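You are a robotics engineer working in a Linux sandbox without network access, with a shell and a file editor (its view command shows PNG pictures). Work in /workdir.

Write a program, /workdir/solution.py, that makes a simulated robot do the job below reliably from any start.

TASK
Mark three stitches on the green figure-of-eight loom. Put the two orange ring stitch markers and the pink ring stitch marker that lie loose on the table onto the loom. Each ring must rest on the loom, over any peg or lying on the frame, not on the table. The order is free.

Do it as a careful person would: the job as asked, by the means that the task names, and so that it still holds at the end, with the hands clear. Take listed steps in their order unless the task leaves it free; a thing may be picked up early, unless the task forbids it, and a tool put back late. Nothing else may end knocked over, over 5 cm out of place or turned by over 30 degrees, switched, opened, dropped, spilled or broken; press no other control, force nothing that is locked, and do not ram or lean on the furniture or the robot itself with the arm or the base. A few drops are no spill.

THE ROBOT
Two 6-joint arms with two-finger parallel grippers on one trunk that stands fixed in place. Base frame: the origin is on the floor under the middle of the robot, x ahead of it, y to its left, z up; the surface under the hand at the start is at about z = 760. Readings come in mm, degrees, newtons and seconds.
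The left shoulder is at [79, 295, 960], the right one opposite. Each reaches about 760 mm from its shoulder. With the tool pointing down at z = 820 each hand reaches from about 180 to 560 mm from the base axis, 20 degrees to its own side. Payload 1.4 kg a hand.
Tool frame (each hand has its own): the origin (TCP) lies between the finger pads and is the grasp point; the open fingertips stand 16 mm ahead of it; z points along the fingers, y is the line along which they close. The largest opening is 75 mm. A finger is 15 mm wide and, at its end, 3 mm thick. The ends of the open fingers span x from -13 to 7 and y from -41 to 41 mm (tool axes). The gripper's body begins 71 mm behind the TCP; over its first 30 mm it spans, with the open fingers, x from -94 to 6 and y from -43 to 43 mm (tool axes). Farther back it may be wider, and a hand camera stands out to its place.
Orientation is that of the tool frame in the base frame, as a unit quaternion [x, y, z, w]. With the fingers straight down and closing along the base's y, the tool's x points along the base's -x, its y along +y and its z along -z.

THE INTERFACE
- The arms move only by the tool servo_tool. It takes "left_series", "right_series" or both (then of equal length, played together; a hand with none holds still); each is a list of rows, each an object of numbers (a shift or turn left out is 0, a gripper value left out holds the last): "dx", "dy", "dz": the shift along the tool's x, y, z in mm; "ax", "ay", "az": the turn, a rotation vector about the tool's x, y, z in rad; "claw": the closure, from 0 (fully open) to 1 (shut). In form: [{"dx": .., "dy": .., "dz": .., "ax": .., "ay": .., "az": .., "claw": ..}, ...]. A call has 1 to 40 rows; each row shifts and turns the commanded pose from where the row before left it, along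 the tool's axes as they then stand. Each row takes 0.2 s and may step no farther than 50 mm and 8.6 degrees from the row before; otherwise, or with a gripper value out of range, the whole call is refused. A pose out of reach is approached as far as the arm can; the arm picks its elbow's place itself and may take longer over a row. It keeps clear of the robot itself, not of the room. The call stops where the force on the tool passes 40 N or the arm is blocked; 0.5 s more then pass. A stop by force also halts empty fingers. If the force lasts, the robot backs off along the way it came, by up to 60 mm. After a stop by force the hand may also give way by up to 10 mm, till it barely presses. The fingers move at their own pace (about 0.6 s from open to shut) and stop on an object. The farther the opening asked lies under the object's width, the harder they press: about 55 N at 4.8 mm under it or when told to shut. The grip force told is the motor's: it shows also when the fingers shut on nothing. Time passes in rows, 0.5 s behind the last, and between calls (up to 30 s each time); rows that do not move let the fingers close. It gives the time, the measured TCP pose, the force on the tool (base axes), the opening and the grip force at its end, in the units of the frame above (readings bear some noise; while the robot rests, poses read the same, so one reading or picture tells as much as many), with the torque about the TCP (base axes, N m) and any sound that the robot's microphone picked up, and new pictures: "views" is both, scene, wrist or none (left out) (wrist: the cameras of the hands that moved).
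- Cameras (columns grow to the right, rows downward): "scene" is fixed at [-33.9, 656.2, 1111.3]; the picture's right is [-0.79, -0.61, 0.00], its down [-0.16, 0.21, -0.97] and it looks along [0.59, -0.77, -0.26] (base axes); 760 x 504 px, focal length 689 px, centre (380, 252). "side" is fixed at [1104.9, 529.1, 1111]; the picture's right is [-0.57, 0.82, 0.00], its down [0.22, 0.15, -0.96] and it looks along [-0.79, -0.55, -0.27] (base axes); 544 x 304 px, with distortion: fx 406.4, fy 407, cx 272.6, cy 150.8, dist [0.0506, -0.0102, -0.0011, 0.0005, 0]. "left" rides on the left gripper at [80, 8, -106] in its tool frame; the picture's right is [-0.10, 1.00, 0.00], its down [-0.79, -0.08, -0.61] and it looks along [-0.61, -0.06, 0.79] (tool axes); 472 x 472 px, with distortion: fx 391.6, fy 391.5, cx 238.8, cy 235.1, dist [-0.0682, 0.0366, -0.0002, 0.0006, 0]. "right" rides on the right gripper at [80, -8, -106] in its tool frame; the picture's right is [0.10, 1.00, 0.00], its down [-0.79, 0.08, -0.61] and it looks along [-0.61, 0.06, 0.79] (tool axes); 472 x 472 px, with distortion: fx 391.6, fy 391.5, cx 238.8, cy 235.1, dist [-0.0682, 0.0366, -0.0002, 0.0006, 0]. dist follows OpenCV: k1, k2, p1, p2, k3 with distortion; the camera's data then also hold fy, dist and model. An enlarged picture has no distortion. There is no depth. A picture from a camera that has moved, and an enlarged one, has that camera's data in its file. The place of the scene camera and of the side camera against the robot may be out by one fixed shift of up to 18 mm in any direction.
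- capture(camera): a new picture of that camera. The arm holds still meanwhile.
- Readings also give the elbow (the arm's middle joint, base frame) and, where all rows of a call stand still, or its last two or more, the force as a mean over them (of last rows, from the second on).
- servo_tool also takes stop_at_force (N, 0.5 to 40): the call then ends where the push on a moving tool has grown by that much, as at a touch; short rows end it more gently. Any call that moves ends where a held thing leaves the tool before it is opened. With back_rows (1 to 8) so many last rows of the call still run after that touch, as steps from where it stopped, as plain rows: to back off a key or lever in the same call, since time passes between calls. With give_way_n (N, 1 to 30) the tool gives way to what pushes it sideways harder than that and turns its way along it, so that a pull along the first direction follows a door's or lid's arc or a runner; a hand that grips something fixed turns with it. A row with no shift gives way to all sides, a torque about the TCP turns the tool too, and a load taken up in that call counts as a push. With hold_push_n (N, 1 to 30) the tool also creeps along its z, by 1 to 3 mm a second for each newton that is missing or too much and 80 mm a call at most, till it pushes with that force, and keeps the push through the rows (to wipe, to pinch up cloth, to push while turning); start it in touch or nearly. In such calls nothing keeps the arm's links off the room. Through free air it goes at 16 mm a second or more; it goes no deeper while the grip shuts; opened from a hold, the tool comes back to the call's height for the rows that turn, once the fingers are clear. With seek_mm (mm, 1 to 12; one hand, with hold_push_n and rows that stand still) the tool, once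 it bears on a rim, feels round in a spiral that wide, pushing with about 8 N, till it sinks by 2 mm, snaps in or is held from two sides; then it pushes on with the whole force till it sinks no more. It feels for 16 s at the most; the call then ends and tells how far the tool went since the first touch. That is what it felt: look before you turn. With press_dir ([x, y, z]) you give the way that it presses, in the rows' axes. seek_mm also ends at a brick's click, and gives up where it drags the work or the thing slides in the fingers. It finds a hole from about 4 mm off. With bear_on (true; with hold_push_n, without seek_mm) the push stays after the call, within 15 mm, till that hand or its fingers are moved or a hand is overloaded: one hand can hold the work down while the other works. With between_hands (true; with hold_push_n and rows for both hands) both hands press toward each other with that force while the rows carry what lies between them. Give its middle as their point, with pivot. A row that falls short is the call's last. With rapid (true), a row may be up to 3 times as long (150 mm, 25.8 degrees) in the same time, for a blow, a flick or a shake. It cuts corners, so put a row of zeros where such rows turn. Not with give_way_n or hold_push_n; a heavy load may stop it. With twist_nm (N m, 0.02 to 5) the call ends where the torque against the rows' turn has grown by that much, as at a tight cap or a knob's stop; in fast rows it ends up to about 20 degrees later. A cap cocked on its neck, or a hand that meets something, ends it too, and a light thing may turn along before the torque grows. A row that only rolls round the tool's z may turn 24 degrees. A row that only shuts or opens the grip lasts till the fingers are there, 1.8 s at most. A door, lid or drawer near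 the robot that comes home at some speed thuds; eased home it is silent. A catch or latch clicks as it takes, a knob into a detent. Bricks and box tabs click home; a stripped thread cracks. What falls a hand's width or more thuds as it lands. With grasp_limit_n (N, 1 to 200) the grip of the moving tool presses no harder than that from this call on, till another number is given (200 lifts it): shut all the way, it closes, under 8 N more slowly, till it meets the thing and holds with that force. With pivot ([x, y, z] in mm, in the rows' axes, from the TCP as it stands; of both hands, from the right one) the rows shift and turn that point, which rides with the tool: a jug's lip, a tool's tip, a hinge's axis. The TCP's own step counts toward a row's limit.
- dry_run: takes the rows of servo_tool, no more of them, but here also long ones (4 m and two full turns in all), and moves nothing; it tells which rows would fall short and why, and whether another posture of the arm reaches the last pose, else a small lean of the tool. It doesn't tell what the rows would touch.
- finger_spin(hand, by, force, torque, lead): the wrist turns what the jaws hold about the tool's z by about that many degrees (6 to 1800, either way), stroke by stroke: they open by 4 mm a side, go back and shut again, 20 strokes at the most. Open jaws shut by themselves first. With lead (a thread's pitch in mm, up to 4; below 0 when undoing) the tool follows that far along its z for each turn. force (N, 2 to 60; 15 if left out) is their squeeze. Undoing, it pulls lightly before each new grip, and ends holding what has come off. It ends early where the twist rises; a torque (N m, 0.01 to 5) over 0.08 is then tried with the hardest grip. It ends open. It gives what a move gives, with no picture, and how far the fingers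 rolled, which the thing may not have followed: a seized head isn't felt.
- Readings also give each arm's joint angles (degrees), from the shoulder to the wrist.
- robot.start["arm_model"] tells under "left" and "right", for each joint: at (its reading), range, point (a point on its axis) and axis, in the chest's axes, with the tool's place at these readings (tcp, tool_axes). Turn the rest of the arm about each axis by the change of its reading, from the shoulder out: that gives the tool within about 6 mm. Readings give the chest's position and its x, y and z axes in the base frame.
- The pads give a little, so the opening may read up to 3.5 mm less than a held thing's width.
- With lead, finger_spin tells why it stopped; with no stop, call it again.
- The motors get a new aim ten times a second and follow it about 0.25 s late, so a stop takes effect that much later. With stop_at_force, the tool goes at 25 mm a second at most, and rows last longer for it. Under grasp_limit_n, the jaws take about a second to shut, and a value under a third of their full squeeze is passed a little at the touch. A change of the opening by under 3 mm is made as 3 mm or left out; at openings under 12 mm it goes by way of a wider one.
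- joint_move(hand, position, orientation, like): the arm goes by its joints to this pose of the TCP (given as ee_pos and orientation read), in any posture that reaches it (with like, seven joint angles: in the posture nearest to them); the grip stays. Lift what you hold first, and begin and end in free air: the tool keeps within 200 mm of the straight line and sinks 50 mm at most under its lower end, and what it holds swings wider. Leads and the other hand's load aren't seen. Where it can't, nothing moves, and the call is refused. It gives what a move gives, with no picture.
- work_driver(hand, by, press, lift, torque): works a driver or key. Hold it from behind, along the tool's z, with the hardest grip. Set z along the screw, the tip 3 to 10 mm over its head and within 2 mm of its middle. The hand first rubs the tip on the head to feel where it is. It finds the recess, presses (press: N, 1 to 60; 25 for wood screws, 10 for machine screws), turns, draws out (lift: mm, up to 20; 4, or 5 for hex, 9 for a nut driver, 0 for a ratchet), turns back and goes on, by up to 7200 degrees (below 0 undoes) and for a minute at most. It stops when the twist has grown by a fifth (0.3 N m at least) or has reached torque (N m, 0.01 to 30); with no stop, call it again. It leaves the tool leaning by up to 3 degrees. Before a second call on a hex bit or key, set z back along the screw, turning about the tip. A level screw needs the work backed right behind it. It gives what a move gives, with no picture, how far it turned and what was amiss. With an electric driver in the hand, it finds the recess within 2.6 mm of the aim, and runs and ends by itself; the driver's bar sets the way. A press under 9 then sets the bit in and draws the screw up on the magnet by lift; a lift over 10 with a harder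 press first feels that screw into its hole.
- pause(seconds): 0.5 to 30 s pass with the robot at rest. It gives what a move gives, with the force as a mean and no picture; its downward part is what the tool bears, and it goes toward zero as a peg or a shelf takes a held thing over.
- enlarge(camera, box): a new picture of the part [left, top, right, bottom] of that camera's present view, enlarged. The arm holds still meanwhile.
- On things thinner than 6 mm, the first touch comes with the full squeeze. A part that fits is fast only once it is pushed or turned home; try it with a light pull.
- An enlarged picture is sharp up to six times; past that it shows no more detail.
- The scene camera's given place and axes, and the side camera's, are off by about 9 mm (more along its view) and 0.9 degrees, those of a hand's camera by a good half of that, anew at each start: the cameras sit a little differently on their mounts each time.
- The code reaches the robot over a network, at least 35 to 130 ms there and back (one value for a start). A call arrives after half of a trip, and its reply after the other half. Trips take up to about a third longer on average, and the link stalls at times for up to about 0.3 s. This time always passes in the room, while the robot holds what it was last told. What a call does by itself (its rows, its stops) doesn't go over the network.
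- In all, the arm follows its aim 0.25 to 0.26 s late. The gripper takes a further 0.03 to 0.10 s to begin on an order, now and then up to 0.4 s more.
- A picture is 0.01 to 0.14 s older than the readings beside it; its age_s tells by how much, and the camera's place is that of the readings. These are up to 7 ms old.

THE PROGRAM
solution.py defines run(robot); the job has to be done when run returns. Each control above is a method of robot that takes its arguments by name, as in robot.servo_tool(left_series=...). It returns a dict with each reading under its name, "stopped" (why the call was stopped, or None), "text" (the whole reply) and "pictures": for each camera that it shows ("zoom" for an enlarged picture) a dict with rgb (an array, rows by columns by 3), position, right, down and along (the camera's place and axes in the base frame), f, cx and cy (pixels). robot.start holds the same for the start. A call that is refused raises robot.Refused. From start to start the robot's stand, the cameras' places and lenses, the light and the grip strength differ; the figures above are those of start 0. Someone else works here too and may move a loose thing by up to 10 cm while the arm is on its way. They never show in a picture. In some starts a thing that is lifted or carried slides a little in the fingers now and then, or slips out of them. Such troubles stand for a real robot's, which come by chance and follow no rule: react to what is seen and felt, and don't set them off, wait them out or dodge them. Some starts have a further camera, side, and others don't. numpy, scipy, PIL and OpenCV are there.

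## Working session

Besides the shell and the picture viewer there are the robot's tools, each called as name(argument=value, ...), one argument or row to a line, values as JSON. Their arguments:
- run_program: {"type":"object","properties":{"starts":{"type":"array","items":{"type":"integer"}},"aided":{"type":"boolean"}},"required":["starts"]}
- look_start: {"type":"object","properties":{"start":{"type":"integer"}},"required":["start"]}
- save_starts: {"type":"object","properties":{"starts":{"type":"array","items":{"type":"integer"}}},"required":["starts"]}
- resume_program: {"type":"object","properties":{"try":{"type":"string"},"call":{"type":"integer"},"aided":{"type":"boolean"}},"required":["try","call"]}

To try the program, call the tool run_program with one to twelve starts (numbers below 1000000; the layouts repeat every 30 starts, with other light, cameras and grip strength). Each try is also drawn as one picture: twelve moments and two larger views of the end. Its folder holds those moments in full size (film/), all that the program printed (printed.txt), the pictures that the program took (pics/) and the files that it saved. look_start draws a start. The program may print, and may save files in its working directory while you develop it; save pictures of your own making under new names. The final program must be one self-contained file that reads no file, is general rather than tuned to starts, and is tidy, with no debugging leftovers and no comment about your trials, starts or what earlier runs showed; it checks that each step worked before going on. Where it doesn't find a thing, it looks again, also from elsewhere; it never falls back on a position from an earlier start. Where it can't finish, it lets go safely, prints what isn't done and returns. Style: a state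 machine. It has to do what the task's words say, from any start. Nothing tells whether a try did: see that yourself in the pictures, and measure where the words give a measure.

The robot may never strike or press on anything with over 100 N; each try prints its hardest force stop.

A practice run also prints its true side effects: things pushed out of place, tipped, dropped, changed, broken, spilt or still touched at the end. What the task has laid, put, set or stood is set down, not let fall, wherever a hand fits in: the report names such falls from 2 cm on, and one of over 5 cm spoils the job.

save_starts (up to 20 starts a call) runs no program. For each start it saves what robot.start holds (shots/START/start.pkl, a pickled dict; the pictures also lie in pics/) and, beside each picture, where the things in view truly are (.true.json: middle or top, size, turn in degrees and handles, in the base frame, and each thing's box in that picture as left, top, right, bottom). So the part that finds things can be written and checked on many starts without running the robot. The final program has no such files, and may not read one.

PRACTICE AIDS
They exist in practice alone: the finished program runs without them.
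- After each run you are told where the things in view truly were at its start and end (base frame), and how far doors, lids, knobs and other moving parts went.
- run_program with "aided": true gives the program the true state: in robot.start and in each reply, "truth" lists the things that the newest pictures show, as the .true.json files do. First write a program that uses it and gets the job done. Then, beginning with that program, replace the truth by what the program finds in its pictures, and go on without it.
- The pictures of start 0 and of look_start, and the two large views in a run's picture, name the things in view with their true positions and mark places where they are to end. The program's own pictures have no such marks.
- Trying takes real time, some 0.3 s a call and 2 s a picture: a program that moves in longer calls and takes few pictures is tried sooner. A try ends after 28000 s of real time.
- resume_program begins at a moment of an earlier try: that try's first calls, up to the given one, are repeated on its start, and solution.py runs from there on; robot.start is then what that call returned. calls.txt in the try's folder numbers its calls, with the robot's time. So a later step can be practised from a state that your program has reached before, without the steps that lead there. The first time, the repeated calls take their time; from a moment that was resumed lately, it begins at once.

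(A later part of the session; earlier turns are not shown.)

run_program(
  starts=[2,4,5,6,7,8],
)

```text
start 2: the program ran to its end; ended at 155 s after 145 calls; force stops 0; side effects: none; picture: runs/013_start2/film.png
truly, at the start (base frame, mm): ring stitch marker middle [456.0, 81.0, 761.0], turned -135.0 degrees; serpentine knitting loom middle [527.0, -28.0, 777.0], turned -155.0 degrees; ring stitch marker middle [392.0, 18.0, 761.0], turned -135.0 degrees; ring stitch marker middle [424.0, 50.0, 761.0], turned -135.0 degrees; coil stitch marker middle [427.0, -15.0, 772.0], turned -155.0 degrees; oval stitch marker middle [404.0, -309.0, 761.0], turned -138.0 degrees; coil stitch marker middle [404.0, -310.0, 761.0], turned -135.0 degrees; ring stitch marker middle [361.0, -339.0, 761.0], turned -135.0 degrees; knitted swatch middle [340.0, -499.0, 765.0], its own corners [[334.0, -359.0, 765.0], [204.0, -493.0, 765.0], [344.0, -631.0, 765.0], [475.0, -497.0, 765.0]], 100% lying open
truly, at the end (base frame, mm): ring stitch marker middle [356.0, -66.0, 772.0], turned -135.0 degrees; serpentine knitting loom middle [527.0, -28.0, 777.0], turned -155.0 degrees; ring stitch marker middle [412.0, -24.0, 772.0], turned -128.0 degrees; ring stitch marker middle [383.0, -43.0, 772.0], turned -132.0 degrees; ring stitch marker middle [361.0, -339.0, 761.0], turned -135.0 degrees; knitted swatch middle [340.0, -499.0, 765.0], its own corners [[334.0, -359.0, 765.0], [204.0, -493.0, 765.0], [344.0, -631.0, 765.0], [475.0, -497.0, 765.0]], 100% lying open; coil stitch marker middle [404.0, -310.0, 761.0], turned -135.0 degrees; oval stitch marker middle [404.0, -309.0, 761.0], turned -138.0 degrees; yarn scale middle [188.0, -661.0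, 769.0], turned -135.0 degrees; spot key middle [556.0, -526.0, 773.0], slid to -0.0 (shut 0.0, open 1.0); lamp key middle [576.0, -516.0, 773.0], slid to -0.0 (shut 0.0, open 1.0); lamp remote middle [580.0, -513.0, 766.0], turned -154.0 degrees; coil stitch marker middle [427.0, -16.0, 772.0], turned -155.0 degrees
truly, parts that move: spot key slides from 0 (shut) to 1 (open) mm: -0 at the start, -0 to -0 on the way, -0 at the end; lamp key slides from 0 (shut) to 1 (open) mm: -0 at the start, -0 to -0 on the way, -0 at the end
0 on the loom, 3 loose
pink ring set down over a peg
1 on the loom, 2 loose
orange ring set down over a peg
2 on the loom, 1 loose
orange ring set down over a peg
3 on the loom, 0 loose
done: all three ring markers rest on the loom
calls 145 pics 76 t 155.3

start 4: the program ran to its end; ended at 170 s after 164 calls; force stops 0; side effects: none; picture: runs/013_start4/film.png
truly, at the start (base frame, mm): ring stitch marker middle [421.0, 46.0, 761.0], turned -135.0 degrees; serpentine knitting loom middle [491.0, -64.0, 777.0], turned -155.0 degrees; ring stitch marker middle [357.0, -18.0, 761.0], turned -135.0 degrees; ring stitch marker middle [389.0, 14.0, 761.0], turned -135.0 degrees; coil stitch marker middle [392.0, -51.0, 772.0], turned -155.0 degrees
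truly, at the end (base frame, mm): ring stitch marker middle [504.0, 56.0, 772.0], turned -147.0 degrees; serpentine knitting loom middle [491.0, -64.0, 777.0], turned -155.0 degrees; ring stitch marker middle [527.0, 83.0, 772.0], turned -135.0 degrees; ring stitch marker middle [376.0, -60.0, 772.0], turned -134.0 degrees; ring stitch marker middle [325.0, -375.0, 761.0], turned -135.0 degrees; coil stitch marker middle [369.0, -345.0, 761.0], turned -135.0 degrees; oval stitch marker middle [368.0, -345.0, 761.0], turned -138.0 degrees; knitted swatch middle [305.0, -535.0, 765.0], its own corners [[298.0, -395.0, 765.0], [168.0, -528.0, 765.0], [309.0, -666.0, 765.0], [439.0, -533.0, 765.0]], 100% lying open; spot key middle [521.0, -561.0, 773.0], slid to -0.0 (shut 0.0, open 1.0); lamp key middle [541.0, -552.0, 773.0], slid to -0.0 (shut 0.0, open 1.0); lamp remote middle [545.0, -549.0, 766.0], turned -155.0 degrees; yarn scale middle [152.0, -697.0, 769.0], turned -135.0 degrees; coil stitch marker middle [392.0, -51.0, 772.0], turned -155.0 degrees
truly, parts that move: count key slides from 0 (shut) to 1 (open) mm: -0 at the start, -0 to -0 on the way, -0 at the end; spot key slides from 0 (shut) to 1 (open) mm: -0 at the start, -0 to -0 on the way, -0 at the end; lamp key slides from 0 (shut) to 1 (open) mm: -0 at the start, -0 to -0 on the way, -0 at the end
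0 on the loom, 3 loose
orange ring set down over a peg
1 on the loom, 2 loose
orange ring set down over a peg
2 on the loom, 1 loose
pink ring set down over a peg
3 on the loom, 0 loose
done: all three ring markers rest on the loom
calls 164 pics 91 t 170.0

start 5: the program ran to its end; ended at 529 s after 373 calls; force stops 0; side effects: none; picture: runs/013_start5/film.png
truly, at the start (base frame, mm): ring stitch marker middle [456.0, 81.0, 761.0], turned -135.0 degrees; serpentine knitting loom middle [527.0, -28.0, 777.0], turned -155.0 degrees; ring stitch marker middle [392.0, 18.0, 761.0], turned -135.0 degrees; ring stitch marker middle [424.0, 50.0, 761.0], turned -135.0 degrees; coil stitch marker middle [427.0, -15.0, 772.0], turned -155.0 degrees
truly, at the end (base frame, mm): ring stitch marker middle [411.0, -24.0, 772.0], turned -133.0 degrees; serpentine knitting loom middle [527.0, -28.0, 777.0], turned -155.0 degrees; ring stitch marker middle [380.0, -42.0, 772.0], turned -134.0 degrees; ring stitch marker middle [386.0, -39.0, 777.0], turned -105.0 degrees; ring stitch marker middle [361.0, -339.0, 761.0], turned -135.0 degrees; knitted swatch middle [340.0, -499.0, 765.0], its own corners [[334.0, -359.0, 765.0], [204.0, -493.0, 765.0], [344.0, -631.0, 765.0], [475.0, -497.0, 765.0]], 100% lying open; coil stitch marker middle [404.0, -310.0, 761.0], turned -135.0 degrees; oval stitch marker middle [404.0, -309.0, 761.0], turned -138.0 degrees; yarn scale middle [188.0, -661.0, 769.0], turned -135.0 degrees; spot key middle [556.0, -526.0, 773.0], slid to -0.0 (shut 0.0, open 1.0); lamp key middle [576.0, -516.0, 773.0], slid to -0.0 (shut 0.0, open 1.0); lamp remote middle [580.0, -513.0, 766.0], turned -154.0 degrees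; coil stitch marker middle [427.0, -16.0, 772.0], turned -155.0 degrees
truly, parts that move: spot key slides from 0 (shut) to 1 (open) mm: -0 at the start, -0 to -0 on the way, -0 at the end; lamp key slides from 0 (shut) to 1 (open) mm: -0 at the start, -0 to -0 on the way, -0 at the end
0 on the loom, 3 loose
the ring has left the fingers
0 on the loom, 2 loose
orange ring set down over a peg
1 on the loom, 1 loose
the ring is no longer where it was
1 on the loom, 2 loose
the ring is no longer where it was
1 on the loom, 1 loose
pink ring set down over a peg
3 on the loom, 0 loose
done: all three ring markers rest on the loom
calls 373 pics 215 t 529.3

start 6: the program ran to its end; ended at 137 s after 134 calls; force stops 0; side effects: none; picture: runs/013_start6/film.png
truly, at the start (base frame, mm): ring stitch marker middle [421.0, 117.0, 761.0], turned -135.0 degrees; serpentine knitting loom middle [491.0, 7.0, 777.0], turned -155.0 degrees; ring stitch marker middle [357.0, 53.0, 761.0], turned -135.0 degrees; ring stitch marker middle [389.0, 85.0, 761.0], turned -135.0 degrees; coil stitch marker middle [392.0, 20.0, 772.0], turned -155.0 degrees
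truly, at the end (base frame, mm): ring stitch marker middle [362.0, 2.0, 772.0], turned -133.0 degrees; serpentine knitting loom middle [491.0, 7.0, 777.0], turned -155.0 degrees; ring stitch marker middle [375.0, 12.0, 772.0], turned -127.0 degrees; ring stitch marker middle [346.0, -8.0, 772.0], turned -127.0 degrees; knitted swatch middle [305.0, -464.0, 765.0], its own corners [[298.0, -324.0, 765.0], [168.0, -457.0, 765.0], [309.0, -596.0, 765.0], [439.0, -462.0, 765.0]], 100% lying open; ring stitch marker middle [325.0, -304.0, 761.0], turned -135.0 degrees; coil stitch marker middle [369.0, -275.0, 761.0], turned -135.0 degrees; oval stitch marker middle [369.0, -274.0, 761.0], turned -138.0 degrees; yarn scale middle [152.0, -626.0, 769.0], turned -135.0 degrees; spot key middle [521.0, -490.0, 773.0], slid to -0.0 (shut 0.0, open 1.0); lamp key middle [541.0, -481.0, 773.0], slid to -0.0 (shut 0.0, open 1.0); lamp remote middle [545.0, -478.0, 766.0], turned -154.0 degrees; yarn cake middle [315.0, -753.0, 788.0], turned 100.0 degrees; coil stitch marker middle [392.0, 20.0, 772.0], turned -155.0 degrees
truly, parts that move: spot key slides from 0 (shut) to 1 (open) mm: -0 at the start, -0 to -0 on the way, -0 at the end; lamp key slides from 0 (shut) to 1 (open) mm: -0 at the start, -0 to -0 on the way, -0 at the end
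0 on the loom, 3 loose
pink ring set down over a peg
1 on the loom, 2 loose
orange ring set down over a peg
2 on the loom, 1 loose
orange ring set down over a peg
3 on the loom, 0 loose
done: all three ring markers rest on the loom
calls 134 pics 70 t 136.8

start 7: the program ran to its end; ended at 178 s after 160 calls; force stops 0; side effects: none; picture: runs/013_start7/film.png
truly, at the start (base frame, mm): ring stitch marker middle [421.0, 46.0, 761.0], turned -135.0 degrees; serpentine knitting loom middle [491.0, -64.0, 777.0], turned -155.0 degrees; ring stitch marker middle [357.0, -18.0, 761.0], turned -135.0 degrees; ring stitch marker middle [389.0, 14.0, 761.0], turned -135.0 degrees; coil stitch marker middle [392.0, -51.0, 772.0], turned -155.0 degrees; oval stitch marker middle [368.0, -345.0, 761.0], turned -138.0 degrees; coil stitch marker middle [369.0, -345.0, 761.0], turned -135.0 degrees; ring stitch marker middle [325.0, -375.0, 761.0], turned -135.0 degrees; knitted swatch middle [305.0, -535.0, 765.0], its own corners [[298.0, -395.0, 765.0], [168.0, -528.0, 765.0], [309.0, -666.0, 765.0], [439.0, -533.0, 765.0]], 100% lying open; lamp key middle [541.0, -552.0, 773.0], slid to -0.0 (shut 0.0, open 1.0)
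truly, at the end (base frame, mm): ring stitch marker middle [361.0, -69.0, 772.0], turned -123.0 degrees; serpentine knitting loom middle [491.0, -64.0, 777.0], turned -155.0 degrees; ring stitch marker middle [376.0, -60.0, 772.0], turned -134.0 degrees; ring stitch marker middle [348.0, -78.0, 772.0], turned 134.0 degrees; ring stitch marker middle [325.0, -375.0, 761.0], turned -135.0 degrees; coil stitch marker middle [369.0, -345.0, 761.0], turned -135.0 degrees; oval stitch marker middle [368.0, -345.0, 761.0], turned -138.0 degrees; knitted swatch middle [305.0, -535.0, 765.0], its own corners [[298.0, -395.0, 765.0], [168.0, -528.0, 765.0], [309.0, -666.0, 765.0], [439.0, -533.0, 765.0]], 100% lying open; spot key middle [521.0, -561.0, 773.0], slid to -0.0 (shut 0.0, open 1.0); lamp key middle [541.0, -552.0, 773.0], slid to -0.0 (shut 0.0, open 1.0); lamp remote middle [545.0, -549.0, 766.0], turned -155.0 degrees; yarn scale middle [152.0, -697.0, 769.0], turned -135.0 degrees; coil stitch marker middle [392.0, -51.0, 772.0], turned -155.0 degrees
truly, parts that move: lamp key slides from 0 (shut) to 1 (open) mm: -0 at the start, -0 to -0 on the way, -0 at the end; spot key slides from 0 (shut) to 1 (open) mm: -0 at the start, -0 to -0 on the way, -0 at the end
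0 on the loom, 3 loose
pink ring set down over a peg
1 on the loom, 2 loose
the ring has left the fingers
1 on the loom, 2 loose
orange ring set down over a peg
2 on the loom, 1 loose
orange ring set down over a peg
3 on the loom, 0 loose
done: all three ring markers rest on the loom
calls 160 pics 82 t 178.3

start 8: the program ran to its end; ended at 217 s after 240 calls; force stops 0; side effects: none; picture: runs/013_start8/film.png
truly, at the start (base frame, mm): ring stitch marker middle [456.0, 81.0, 761.0], turned -135.0 degrees; serpentine knitting loom middle [527.0, -28.0, 777.0], turned -155.0 degrees; ring stitch marker middle [392.0, 18.0, 761.0], turned -135.0 degrees; ring stitch marker middle [424.0, 50.0, 761.0], turned -135.0 degrees; oval stitch marker middle [404.0, -309.0, 761.0], turned -138.0 degrees; coil stitch marker middle [404.0, -310.0, 761.0], turned -135.0 degrees; ring stitch marker middle [361.0, -339.0, 761.0], turned -135.0 degrees; knitted swatch middle [340.0, -499.0, 765.0], its own corners [[334.0, -359.0, 765.0], [204.0, -493.0, 765.0], [344.0, -631.0, 765.0], [475.0, -497.0, 765.0]], 100% lying open
truly, at the end (base frame, mm): ring stitch marker middle [518.0, 43.0, 772.0], turned -128.0 degrees; serpentine knitting loom middle [527.0, -28.0, 777.0], turned -155.0 degrees; ring stitch marker middle [410.0, -24.0, 772.0], turned -132.0 degrees; ring stitch marker middle [381.0, -44.0, 772.0], turned -43.0 degrees; ring stitch marker middle [361.0, -339.0, 761.0], turned -135.0 degrees; knitted swatch middle [340.0, -499.0, 765.0], its own corners [[334.0, -359.0, 765.0], [204.0, -493.0, 765.0], [344.0, -631.0, 765.0], [475.0, -497.0, 765.0]], 100% lying open; coil stitch marker middle [404.0, -310.0, 761.0],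 turned -135.0 degrees; oval stitch marker middle [404.0, -309.0, 761.0], turned -138.0 degrees; yarn scale middle [188.0, -661.0, 769.0], turned -135.0 degrees; spot key middle [556.0, -526.0, 773.0], slid to -0.0 (shut 0.0, open 1.0); lamp key middle [576.0, -516.0, 773.0], slid to -0.0 (shut 0.0, open 1.0); lamp remote middle [580.0, -513.0, 766.0], turned -154.0 degrees; coil stitch marker middle [427.0, -15.0, 772.0], turned -155.0 degrees
truly, parts that move: spot key slides from 0 (shut) to 1 (open) mm: -0 at the start, -0 to -0 on the way, -0 at the end; lamp key slides from 0 (shut) to 1 (open) mm: -0 at the start, -0 to -0 on the way, -0 at the end
0 on the loom, 3 loose
pink ring set down over a peg
1 on the loom, 2 loose
changing to the right hand
1 on the loom, 2 loose
orange ring set down over a peg
2 on the loom, 1 loose
changing to the left hand
2 on the loom, 1 loose
orange ring set down over a peg
3 on the loom, 0 loose
done: all three ring markers rest on the loom
calls 240 pics 156 t 217.2
```

```bash
cd /workdir; grep -v "^survey\|^begin\|grip 75" runs/013_start5/trace.txt | cut -c1-175 | awk '/STOPPED/{f=1} f' | grep -v "move t" | head -70; echo ==8; grep -E "^map|heads|^plan|^change|>>" runs/013_start8/trace.txt | sed -E 's/heads \[.*\]\] pegs/heads.. pegs/' | cut -c1-330
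```

```text
   STOPPED stopped in row 6 (left hand): the held thing left the tool; the commanded pose is now the measured one | t: 38.7 ; left_ee_pos: [409.1, -29.6, 817.4] ; left_orienta
thread call 38 table 760.2 lean [-1.95 -0.18  0.  ]
>> the ring has left the fingers
recover call 39 table 760.2 lean [-1.95 -0.18  0.  ]
   grip 22.0 -> 22.0 0.1
   #25 ring [456.41  82.02 760.83] rel [-69.42  11.13 103.66] n [0.15 0.67] cover 0.99 orange green 0.00 0.00 
   #26 ring [394.56  16.15 761.8 ] rel [ 17.16 -14.99 102.68] n [0.37 1.05] cover 0.79 pink green 0.00 0.00 
   #27 no ring near [423.55  47.28 760.08] []
   #29 no ring near [423.64  46.95 760.32] []
   #31 no ring near [423.64  46.95 760.32] []
   #33 no ring near [423.64  46.95 760.32] []
   #35 no ring near [423.64  46.95 760.32] []
   #37 no ring near [423.64  46.95 760.32] []
   #40 no ring near [423.64  46.95 760.32] []
   #42 no ring near [423.64  46.95 760.32] []
   #45 no ring near [423.64  46.95 760.32] []
   #48 no ring near [423.64  46.95 760.32] []
   #50 no ring near [423.64  46.95 760.32] []
   #52 no ring near [423.64  46.95 760.32] []
   #56 no ring near [423.64  46.95 760.32] []
>> 0 on the loom, 2 loose
plan call 109 table 760.0 lean [-1.88 -0.03  0.  ]
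approach call 109 table 760.0 lean [-1.88 -0.03  0.  ]
   grip 24 -> 23.7 0.1
   #65 ring [456.02  78.44 760.38] rel [-0.63 -1.83 48.69] n [0.72 0.01] cover 1.00 orange green 0.00 0.00 
   #66 ring [456.43  77.6  760.73] rel [-0.72 -0.85 16.98] n [-0.01 -0.23] cover 1.00 orange green 0.00 0.00 
   #67 ring [456.16  77.64 760.76] rel [-1.38 -1.95  4.96] n [0.23 0.34] cover 1.00 orange green 0.00 0.00 
   #68 ring [456.93  78.49 760.66] rel [0.29 0.54 4.08] n [0.09 0.01] cover 1.00 orange green 0.00 0.00 
   #69 ring [456.98  78.35 760.99] rel [0.62 0.86 2.43] n [ 0.02 -0.32] cover 1.00 orange green 0.00 0.00 
grasp call 120 table 760.2 lean [-1.92 -0.12  0.  ]
   #70 ring [456.65  77.43 760.23] rel [ 1.01  1.57 -0.17] n [-0.05 -0.58] cover 1.00 orange green 0.00 0.00 
   grip 0 -> 12.7 11.1
lift call 123 table 760.2 lean [-1.92 -0.12  0.  ]
   #71 ring [458.23  79.15 805.37] rel [ 0.16 -0.13 -1.  ] n [0.54 1.44] cover 0.74 orange green 0.00 0.00 
carry call 125 table 760.2 lean [-1.92 -0.12  0.  ]
thread call 126 table 760.2 lean [-1.92 -0.12  0.  ]
      peg [410.96 -27.87 792.15] shift [-0.16  0.98  0.  ] off ring [-1.85  2.07 11.49] 
      peg [413.13 -26.09 792.15] shift [2.17 1.78 0.  ] off ring [-2.38  1.27  8.79] 
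      peg [412.82 -25.95 792.15] shift [-0.31  0.14  0.  ] off ring [-0.98 -0.02  4.29] 
      peg [413.27 -26.   792.15] shift [ 0.45 -0.05  0.  ] off ring [-0.56 -0.99  0.29] 
      peg [412.37 -27.11 792.15] shift [-0.9  -1.11  0.  ] off ring [-0.18 -2.28 -5.84] 
lower call 135 table 760.2 lean [-1.92 -0.12  0.  ]
      peg [412.03 -27.4  792.15] shift [-0.33 -0.29  0.  ] off ring [  0.2    0.6  -13.01] 
release call 138 table 760.2 lean [-1.92 -0.12  0.  ]
   grip 22.0 -> 22.7 0.0
>> orange ring set down over a peg
   #79 ring [411.68 -26.76 773.88] rel [-18.05 -24.07  90.07] n [-1.07 -4.14] cover 0.88 orange green 1.00 0.74 
   #80 ring [391.22  14.43 762.66] rel [-21.19  21.78 101.45] n [-0.66  0.65] cover 0.81 pink green 0.00 0.00 
   #83 ring [413.03 -23.16 772.81] rel [-122.9     7.11   92.84] n [-2.83 -4.19] cover 0.83 orange green 0.92 0.74 
   #86 ring [416.8  -23.89 770.76] rel [ -62.79 -102.56   95.74] n [-3.66 -3.4 ] cover 0.87 orange green 0.97 0.63 
   #89 ring [410.05 -20.69 780.32] rel [ -15.56 -143.07   87.09] n [-2.7  -2.58] cover 0.58 orange green 0.97 0.92 
   #91 ring [408.41 -24.39 774.4 ] rel [-139.45  -16.71   90.79] n [ 1.25 -5.91] cover 0.63 orange green 1.00 0.64 
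>> 1 on the loom, 1 loose
plan call 199 table 761.8 lean [-1.57  0.05  0.  ]
map_pegs call 199 table 761.8 lean [-1.57  0.05  0.  ]
   heads [[513.0, -63.0], [425.0, -17.0], [511.0, -81.0], [409.0, -25.0], [470.0, -12.0], [465.0, -28.0], [440.0, -9.0], [418.0, -52.0], [345.0, -83.0], [356.0, -70.0], [394.0
plan call 208 table 761.8 lean [-1.57  0.05  0.  ]
map_pegs call 208 table 761.8 lean [-1.57  0.05  0.  ]
   heads [[434.0, -43.0], [450.0, -35.0], [425.0, -16.0], [404.0, -62.0], [326.0, -111.0], [409.0, -25.0], [368.0, -57.0], [394.0, -35.0], [314.0, -143.0], [419.0, -52.0], [33
plan call 215 table 761.8 lean [-1.57  0.05  0.  ]
approach call 215 table 761.8 lean [-1.57  0.05  0.  ]
   grip 24 -> 23.9 0.1
   #124 ring [394.06  18.22 763.03] rel [ 2.76 -2.31 49.95] n [-0.49  0.08] cover 0.76 pink green 0.00 0.00 
   #125 no ring near [394.06  18.22 763.03] []
>> the ring is no longer where it was
recover call 220 table 761.8 lean [-1.57  0.05  0.  ]
   #127 ring [393.57  18.37 762.31] rel [-12.34 -23.62 104.65] n [-0.46  0.17] cover 0.73 pink green 0.00 0.00 
   #128 ring [414.19 -22.82 773.78] rel [-24.41  20.83  93.16] n [-1.28  5.04] cover 0.77 orange green 1.00 0.76 
   #133 ring [416.8  -23.16 771.19] rel [-123.57  -35.44   96.5 ] n [-5.48  0.42] cover 0.83 orange green 0.98 0.73 
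   #135 ring [415.07 -24.2  771.05] rel [-133.05  -69.81   95.18] n [-5.19  3.43] cover 0.84 orange green 1.00 0.71 
==8
>> 0 on the loom, 3 loose
plan call 15 table 761.0 lean [0.72 1.89 0.  ]
map_pegs call 15 table 761.0 lean [0.72 1.89 0.  ]
   heads.. pegs [([432.0, -49.0], -155), ([432.0, -49.0], 23), ([416.0, -57.0], 25), ([416.0, -57.0], -148), ([448.0, -42.0], -157), ([393.0, -38.0], 29), ([408.0, -29.0], -151), ([408.0, -29.0], 26), ([425.0, -21.0], -154), ([425.0, -21.0], 22), ([540.0, -4.0], 82), ([540.0, -4.0], -94), ([539.0, -39.0], 92), ([539.0, -39.0], -
plan call 23 table 761.0 lean [0.72 1.89 0.  ]
>> pink ring set down over a peg
>> 1 on the loom, 2 loose
plan call 58 table 761.4 lean [0.33 2.12 0.  ]
map_pegs call 58 table 761.4 lean [0.33 2.12 0.  ]
   heads.. pegs [([418.0, -54.0], -148), ([418.0, -54.0], 25), ([434.0, -46.0], -155), ([434.0, -46.0], 23), ([449.0, -40.0], -157), ([426.0, -19.0], 22), ([426.0, -19.0], -154), ([539.0, -19.0], 87), ([539.0, -19.0], -89), ([540.0, -1.0], -93), ([540.0, -1.0], 82), ([543.0, 17.0], -98), ([543.0, 17.0], 75), ([515.0, 19.0], 75),
plan call 67 table 761.4 lean [0.33 2.12 0.  ]
map_pegs call 67 table 761.4 lean [0.33 2.12 0.  ]
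   heads.. pegs [([434.0, -46.0], 24), ([434.0, -46.0], -155), ([450.0, -39.0], -156), ([541.0, -0.0], 81), ([541.0, -0.0], -93), ([544.0, 18.0], -99), ([544.0, 18.0], 75), ([520.0, 37.0], 70), ([520.0, 37.0], -105), ([555.0, 52.0], -111), ([555.0, 52.0], 63), ([548.0, 35.0], -105), ([548.0, 35.0], 69), ([526.0, 54.0], -110), ([
plan call 76 table 761.4 lean [0.33 2.12 0.  ]
map_pegs call 76 table 761.4 lean [0.33 2.12 0.  ]
   heads.. pegs [([450.0, -39.0], -156), ([434.0, -46.0], 24), ([434.0, -46.0], -155), ([544.0, 18.0], -98), ([544.0, 18.0], 75), ([541.0, -0.0], 82), ([541.0, -0.0], -94), ([548.0, 35.0], -105), ([520.0, 37.0], -105), ([515.0, 20.0], 75), ([515.0, 20.0], -94), ([563.0, 68.0], 55), ([542.0, 86.0], 53), ([553.0, 100.0], -127), ([
plan call 85 table 761.4 lean [0.33 2.12 0.  ]
map_pegs call 85 table 761.4 lean [0.33 2.12 0.  ]
   heads.. pegs [([432.0, -48.0], -155), ([432.0, -48.0], 24), ([448.0, -41.0], -156), ([425.0, -20.0], 22), ([425.0, -20.0], -154), ([539.0, -3.0], 81), ([539.0, -3.0], -93), ([542.0, 15.0], -99), ([542.0, 15.0], 75), ([514.0, 17.0], 76), ([514.0, 17.0], -96), ([538.0, -21.0], 87), ([538.0, -21.0], -89), ([524.0, 51.0], -110), 
plan call 94 table 761.4 lean [0.33 2.12 0.  ]
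map_pegs call 94 table 761.4 lean [0.33 2.12 0.  ]
   heads.. pegs [([434.0, -46.0], 24), ([434.0, -46.0], -155), ([450.0, -39.0], -156), ([543.0, 18.0], -98), ([543.0, 18.0], 75), ([540.0, 0.0], 82), ([540.0, 0.0], -93), ([520.0, 37.0], 71), ([520.0, 37.0], -105), ([548.0, 35.0], -105), ([548.0, 35.0], 69), ([526.0, 54.0], -109), ([526.0, 54.0], 65), ([554.0, 52.0], -111), ([55
plan call 103 table 761.4 lean [0.33 2.12 0.  ]
map_pegs call 103 table 761.4 lean [0.33 2.12 0.  ]
   heads.. pegs [([449.0, -38.0], -156), ([543.0, 18.0], -99), ([543.0, 18.0], 75), ([540.0, 0.0], 81), ([540.0, 0.0], -93), ([547.0, 35.0], -105), ([547.0, 35.0], 69), ([525.0, 54.0], -109), ([525.0, 54.0], 65), ([520.0, 37.0], 71), ([520.0, 37.0], -105), ([515.0, 20.0], 75), ([515.0, 20.0], -95), ([554.0, 52.0], -111), ([554.0
plan call 112 table 761.4 lean [0.33 2.12 0.  ]
map_pegs call 112 table 761.4 lean [0.33 2.12 0.  ]
   heads.. pegs [([448.0, -40.0], -157), ([542.0, 16.0], -99), ([542.0, 16.0], 75), ([539.0, -1.0], 81), ([539.0, -1.0], -93), ([546.0, 34.0], -105), ([546.0, 34.0], 69), ([518.0, 36.0], 71), ([518.0, 36.0], -105), ([524.0, 53.0], -109), ([524.0, 53.0], 64), ([514.0, 18.0], 75), ([514.0, 18.0], -95), ([553.0, 50.0], -111), ([553
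plan call 121 table 761.4 lean [0.33 2.12 0.  ]
map_pegs call 121 table 761.4 lean [0.33 2.12 0.  ]
change_hand call 121 table 761.4 lean [0.33 2.12 0.  ]
>> changing to the right hand
>> 1 on the loom, 2 loose
plan call 146 table 762.6 lean [-0.79  4.32  0.  ]
map_pegs call 146 table 762.6 lean [-0.79  4.32  0.  ]
   heads.. pegs [([395.0, -20.0], -142), ([395.0, -20.0], 34), ([410.0, -10.0], -146)]
plan call 153 table 762.6 lean [-0.79  4.32  0.  ]
map_pegs call 153 table 762.6 lean [-0.79  4.32  0.  ]
   heads.. pegs [([366.0, -39.0], 43), ([366.0, -39.0], -133), ([422.0, 3.0], 26), ([422.0, 3.0], -149), ([416.0, -32.0], -144), ([416.0, -32.0], 29), ([402.0, -43.0], 36), ([402.0, -43.0], -138), ([388.0, -55.0], 42), ([388.0, -55.0], -132), ([392.0, -16.0], -141), ([392.0, -16.0], 34), ([447.0, -15.0], -151), ([432.0, -23.0], 
plan call 159 table 762.6 lean [-0.79  4.32  0.  ]
>> orange ring set down over a peg
>> 2 on the loom, 1 loose
plan call 192 table 761.9 lean [-0.3   4.62  0.  ]
change_hand call 192 table 761.9 lean [-0.3   4.62  0.  ]
>> changing to the left hand
>> 2 on the loom, 1 loose
plan call 198 table 760.8 lean [0.34 2.05 0.  ]
map_pegs call 198 table 760.8 lean [0.34 2.05 0.  ]
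   heads.. pegs [([547.0, 36.0], -105), ([547.0, 36.0], 69), ([514.0, 21.0], -94), ([514.0, 21.0], 75), ([553.0, 53.0], -111), ([553.0, 53.0], 64), ([541.0, 87.0], -119), ([541.0, 87.0], 52), ([525.0, 56.0], -109), ([525.0, 56.0], 65), ([519.0, 39.0], -105), ([519.0, 39.0], 71), ([561.0, 69.0], -116), ([561.0, 69.0], 55), ([532.
plan call 204 table 760.8 lean [0.34 2.05 0.  ]
>> orange ring set down over a peg
>> 3 on the loom, 0 loose
>> done: all three ring markers rest on the loom
```

```bash
cd /workdir && grep -B8 "STOPPED" runs/013_start5/trace.txt | cut -c1-200; grep -B3 "STOPPED" runs/013_start7/trace.txt | cut -c1-200; tail -22 runs/013_start5/trace.txt | cut -c1-200
```

```text
grasp call 32 table 760.2 lean [-1.95 -0.18  0.  ]
   move t=32.9 l to [424.52  45.42 755.21] yaw 30 elb 73 err [ 0.73 -0.39  4.93] tilt [ 0.23 -0.19] F [-2.4, 2.0, 4.6] gap 23.9 
   #21 ring [424.87  45.48 760.35] rel [ 0.1   0.59 -0.21] n [ 0.16 -0.43] cover 1.00 orange green 0.00 0.00 
   grip 0 -> 12.6 13.7
lift call 35 table 760.2 lean [-1.95 -0.18  0.  ]
   move t=36.5 l to [424.74  45.77 803.21] yaw 31 elb 70 err [0.45 0.67 0.83] tilt [ 0.34 -0.13] F [0.3, 0.5, -0.8] gap 12.6 
   #22 ring [426.62  47.16 804.02] rel [-1.6  -0.11  0.03] n [ 0.09 -0.06] cover 0.74 orange green 0.00 0.00 
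carry call 37 table 760.2 lean [-1.95 -0.18  0.  ]
   STOPPED stopped in row 6 (left hand): the held thing left the tool; the commanded pose is now the measured one | t: 38.7 ; left_ee_pos: [409.1, -29.6, 817.4] ; left_orientation: [-0.261, 0.965, 0.0
   move t=83.2 l to [388.78   5.2  805.86] yaw 39 elb 81 err [ 0.45  0.66 -0.01] tilt [ 0.15 -0.2 ] F [1.0, -0.1, -1.3] gap 13.2 
   #44 ring [389.3    5.85 806.42] rel [-0.05 -0.05 -0.57] n [0.45 1.18] cover 0.91 orange green 0.00 0.00 
carry call 79 table 762.9 lean [-0.27  2.81  0.  ]
   STOPPED stopped in row 5 (left hand): the held thing left the tool; the commanded pose is now the measured one | t: 85.4 ; left_ee_pos: [358.6, -71.7, 821.3] ; left_orientation: [-0.335, 0.942, -0.
survey call 357 table 760.6 lean [-1.99  0.13  0.  ]
survey call 357 table 760.6 lean [-1.99  0.13  0.  ]
   move t=509.9 l to [381.23  42.35 865.6 ] yaw 37 elb 79 err [-0.41  0.67 -1.12] tilt [0.14 0.15] F [-7.2, 4.7, -0.6] gap 74.8 
   #205 ring [414.88 -24.47 772.39] rel [ 13.75 -74.44  92.  ] n [-0.16 -5.44] cover 0.88 orange green 0.84 0.74 
   #206 no ring near [399.43 -41.71 761.48] []
survey call 361 table 760.6 lean [-1.99  0.13  0.  ]
survey call 361 table 760.6 lean [-1.99  0.13  0.  ]
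   move t=513.5 l to [475.19  38.32 865.6 ] yaw 52 elb 39 err [-0.14 -2.21  1.12] tilt [ 0.21 -0.24] F [-5.5, 2.9, -0.7] gap 74.8 
survey call 363 table 760.6 lean [-1.99  0.13  0.  ]
   move t=518.0 l to [295.18  38.32 865.6 ] yaw 52 elb 104 err [ 0.25 -0.49  2.02] tilt [ 0.17 -0.18] F [2.6, -1.8, 0.1] gap 74.8 
   #209 ring [384.52 -42.26 773.58] rel [   7.73 -119.15   94.56] n [-1.44  6.68] cover 0.76 pink green 0.98 0.67 
   #210 ring [415.71 -23.24 772.92] rel [ -26.51 -131.88   95.24] n [ 1.06 -5.44] cover 0.87 orange green 0.97 0.79 
survey call 367 table 760.6 lean [-1.99  0.13  0.  ]
   move t=522.1 l to [ 295.12 -141.63  865.6 ] yaw 52 elb 50 err [-0.4   1.03 -0.89] tilt [-0.25  0.04] F [-4.2, 7.2, -1.1] gap 74.8 
   #212 ring [375.57 -44.14 774.77] rel [-126.     -4.09   89.66] n [-1.67  5.6 ] cover 0.66 pink green 0.97 0.66 
   #213 no ring near [417.43 -15.71 761.48] []
   #214 ring [383.6  -37.3  776.41] rel [-136.34   -6.15   87.98] n [-16.24 -20.44] cover 0.74 orange green 1.00 0.59 
survey call 372 table 760.6 lean [-1.99  0.13  0.  ]
>> 3 on the loom, 0 loose
finish call 372 table 760.6 lean [-1.99  0.13  0.  ]
>> done: all three ring markers rest on the loom
   move t=529.3 l to [269.84 380.21 960.6 ] yaw 18 elb 106 err [-0.52  0.83  1.27] tilt [0.41 0.58] F [3.8, 0.5, 1.6] gap 74.8 
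```

```bash
cd /workdir && grep -n "^map_pegs\|^approach\|^thread" runs/013_start5/trace.txt | tail -8; grep -A14 "^thread" runs/013_start5/trace.txt | tail -15 | cut -c1-200; python dev/showmap.py 013_start5 4 354 22 23 24 78 124 125 205 206 209 212 214 204
```

```text
178:thread call 126 table 760.2 lean [-1.92 -0.12  0.  ]
298:map_pegs call 199 table 761.8 lean [-1.57  0.05  0.  ]
302:map_pegs call 208 table 761.8 lean [-1.57  0.05  0.  ]
306:approach call 215 table 761.8 lean [-1.57  0.05  0.  ]
342:approach call 241 table 761.8 lean [-1.57  0.05  0.  ]
457:map_pegs call 308 table 761.8 lean [-1.57  0.05  0.  ]
461:approach call 316 table 761.8 lean [-1.57  0.05  0.  ]
480:thread call 331 table 760.6 lean [-1.99  0.13  0.  ]
thread call 331 table 760.6 lean [-1.99  0.13  0.  ]
      peg [381.66 -47.06 792.6 ] shift [-0.68 -0.28  0.  ] off ring [-0.39 -0.64 11.25] 
   move t=487.5 l to [381.65 -46.88 800.22] yaw 37 elb 63 err [0.11 0.88 1.1 ] tilt [-0.05  0.04] F [-3.0, 1.5, 0.9] gap 13.3 
      peg [382.44 -47.12 792.6 ] shift [ 0.78 -0.07  0.  ] off ring [ 0.05 -1.16  8.35] 
   move t=489.1 l to [382.43 -46.95 797.97] yaw 37 elb 63 err [ 1.15 -1.05  1.45] tilt [ 0.35 -0.3 ] F [0.1, 0.9, 1.2] gap 13.3 
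      peg [382.41 -47.36 792.6 ] shift [-0.03 -0.23  0.  ] off ring [0.45 1.42 6.44] 
   move t=490.8 l to [382.4  -47.18 797.97] yaw 38 elb 63 err [ 0.27  0.37 -0.05] tilt [-0.04  0.03] F [-4.0, 2.9, 0.9] gap 13.3 
      peg [382.4  -46.91 792.6 ] shift [-0.01  0.45  0.  ] off ring [0.18 0.23 4.95] 
   move t=492.4 l to [382.38 -46.74 792.92] yaw 38 elb 64 err [ 0.61  1.31 -1.1 ] tilt [ 0.06 -0.04] F [1.4, -2.1, 0.3] gap 13.3 
      peg [383.6  -46.21 792.6 ] shift [1.2 0.7 0. ] off ring [-0.1  -0.84 -1.15] 
   move t=494.2 l to [383.59 -46.03 786.82] yaw 37 elb 64 err [ 0.77 -1.95 -0.2 ] tilt [ 0.28 -0.25] F [3.6, -3.5, 0.3] gap 13.3 
      peg [383.05 -46.88 792.6 ] shift [-0.55 -0.67  0.  ] off ring [ 0.27  1.78 -6.36] 
lower call 342 table 760.6 lean [-1.99  0.13  0.  ]
   move t=495.8 l to [383.04 -46.71 778.62] yaw 38 elb 65 err [-0.25 -0.02 -0.9 ] tilt [ 0.02 -0.02] F [1.7, -0.9, 1.1] gap 13.3 
      peg [382.79 -46.84 792.6 ] shift [-0.26  0.04  0.  ] off ring [ -0.03   0.04 -15.25] 
```

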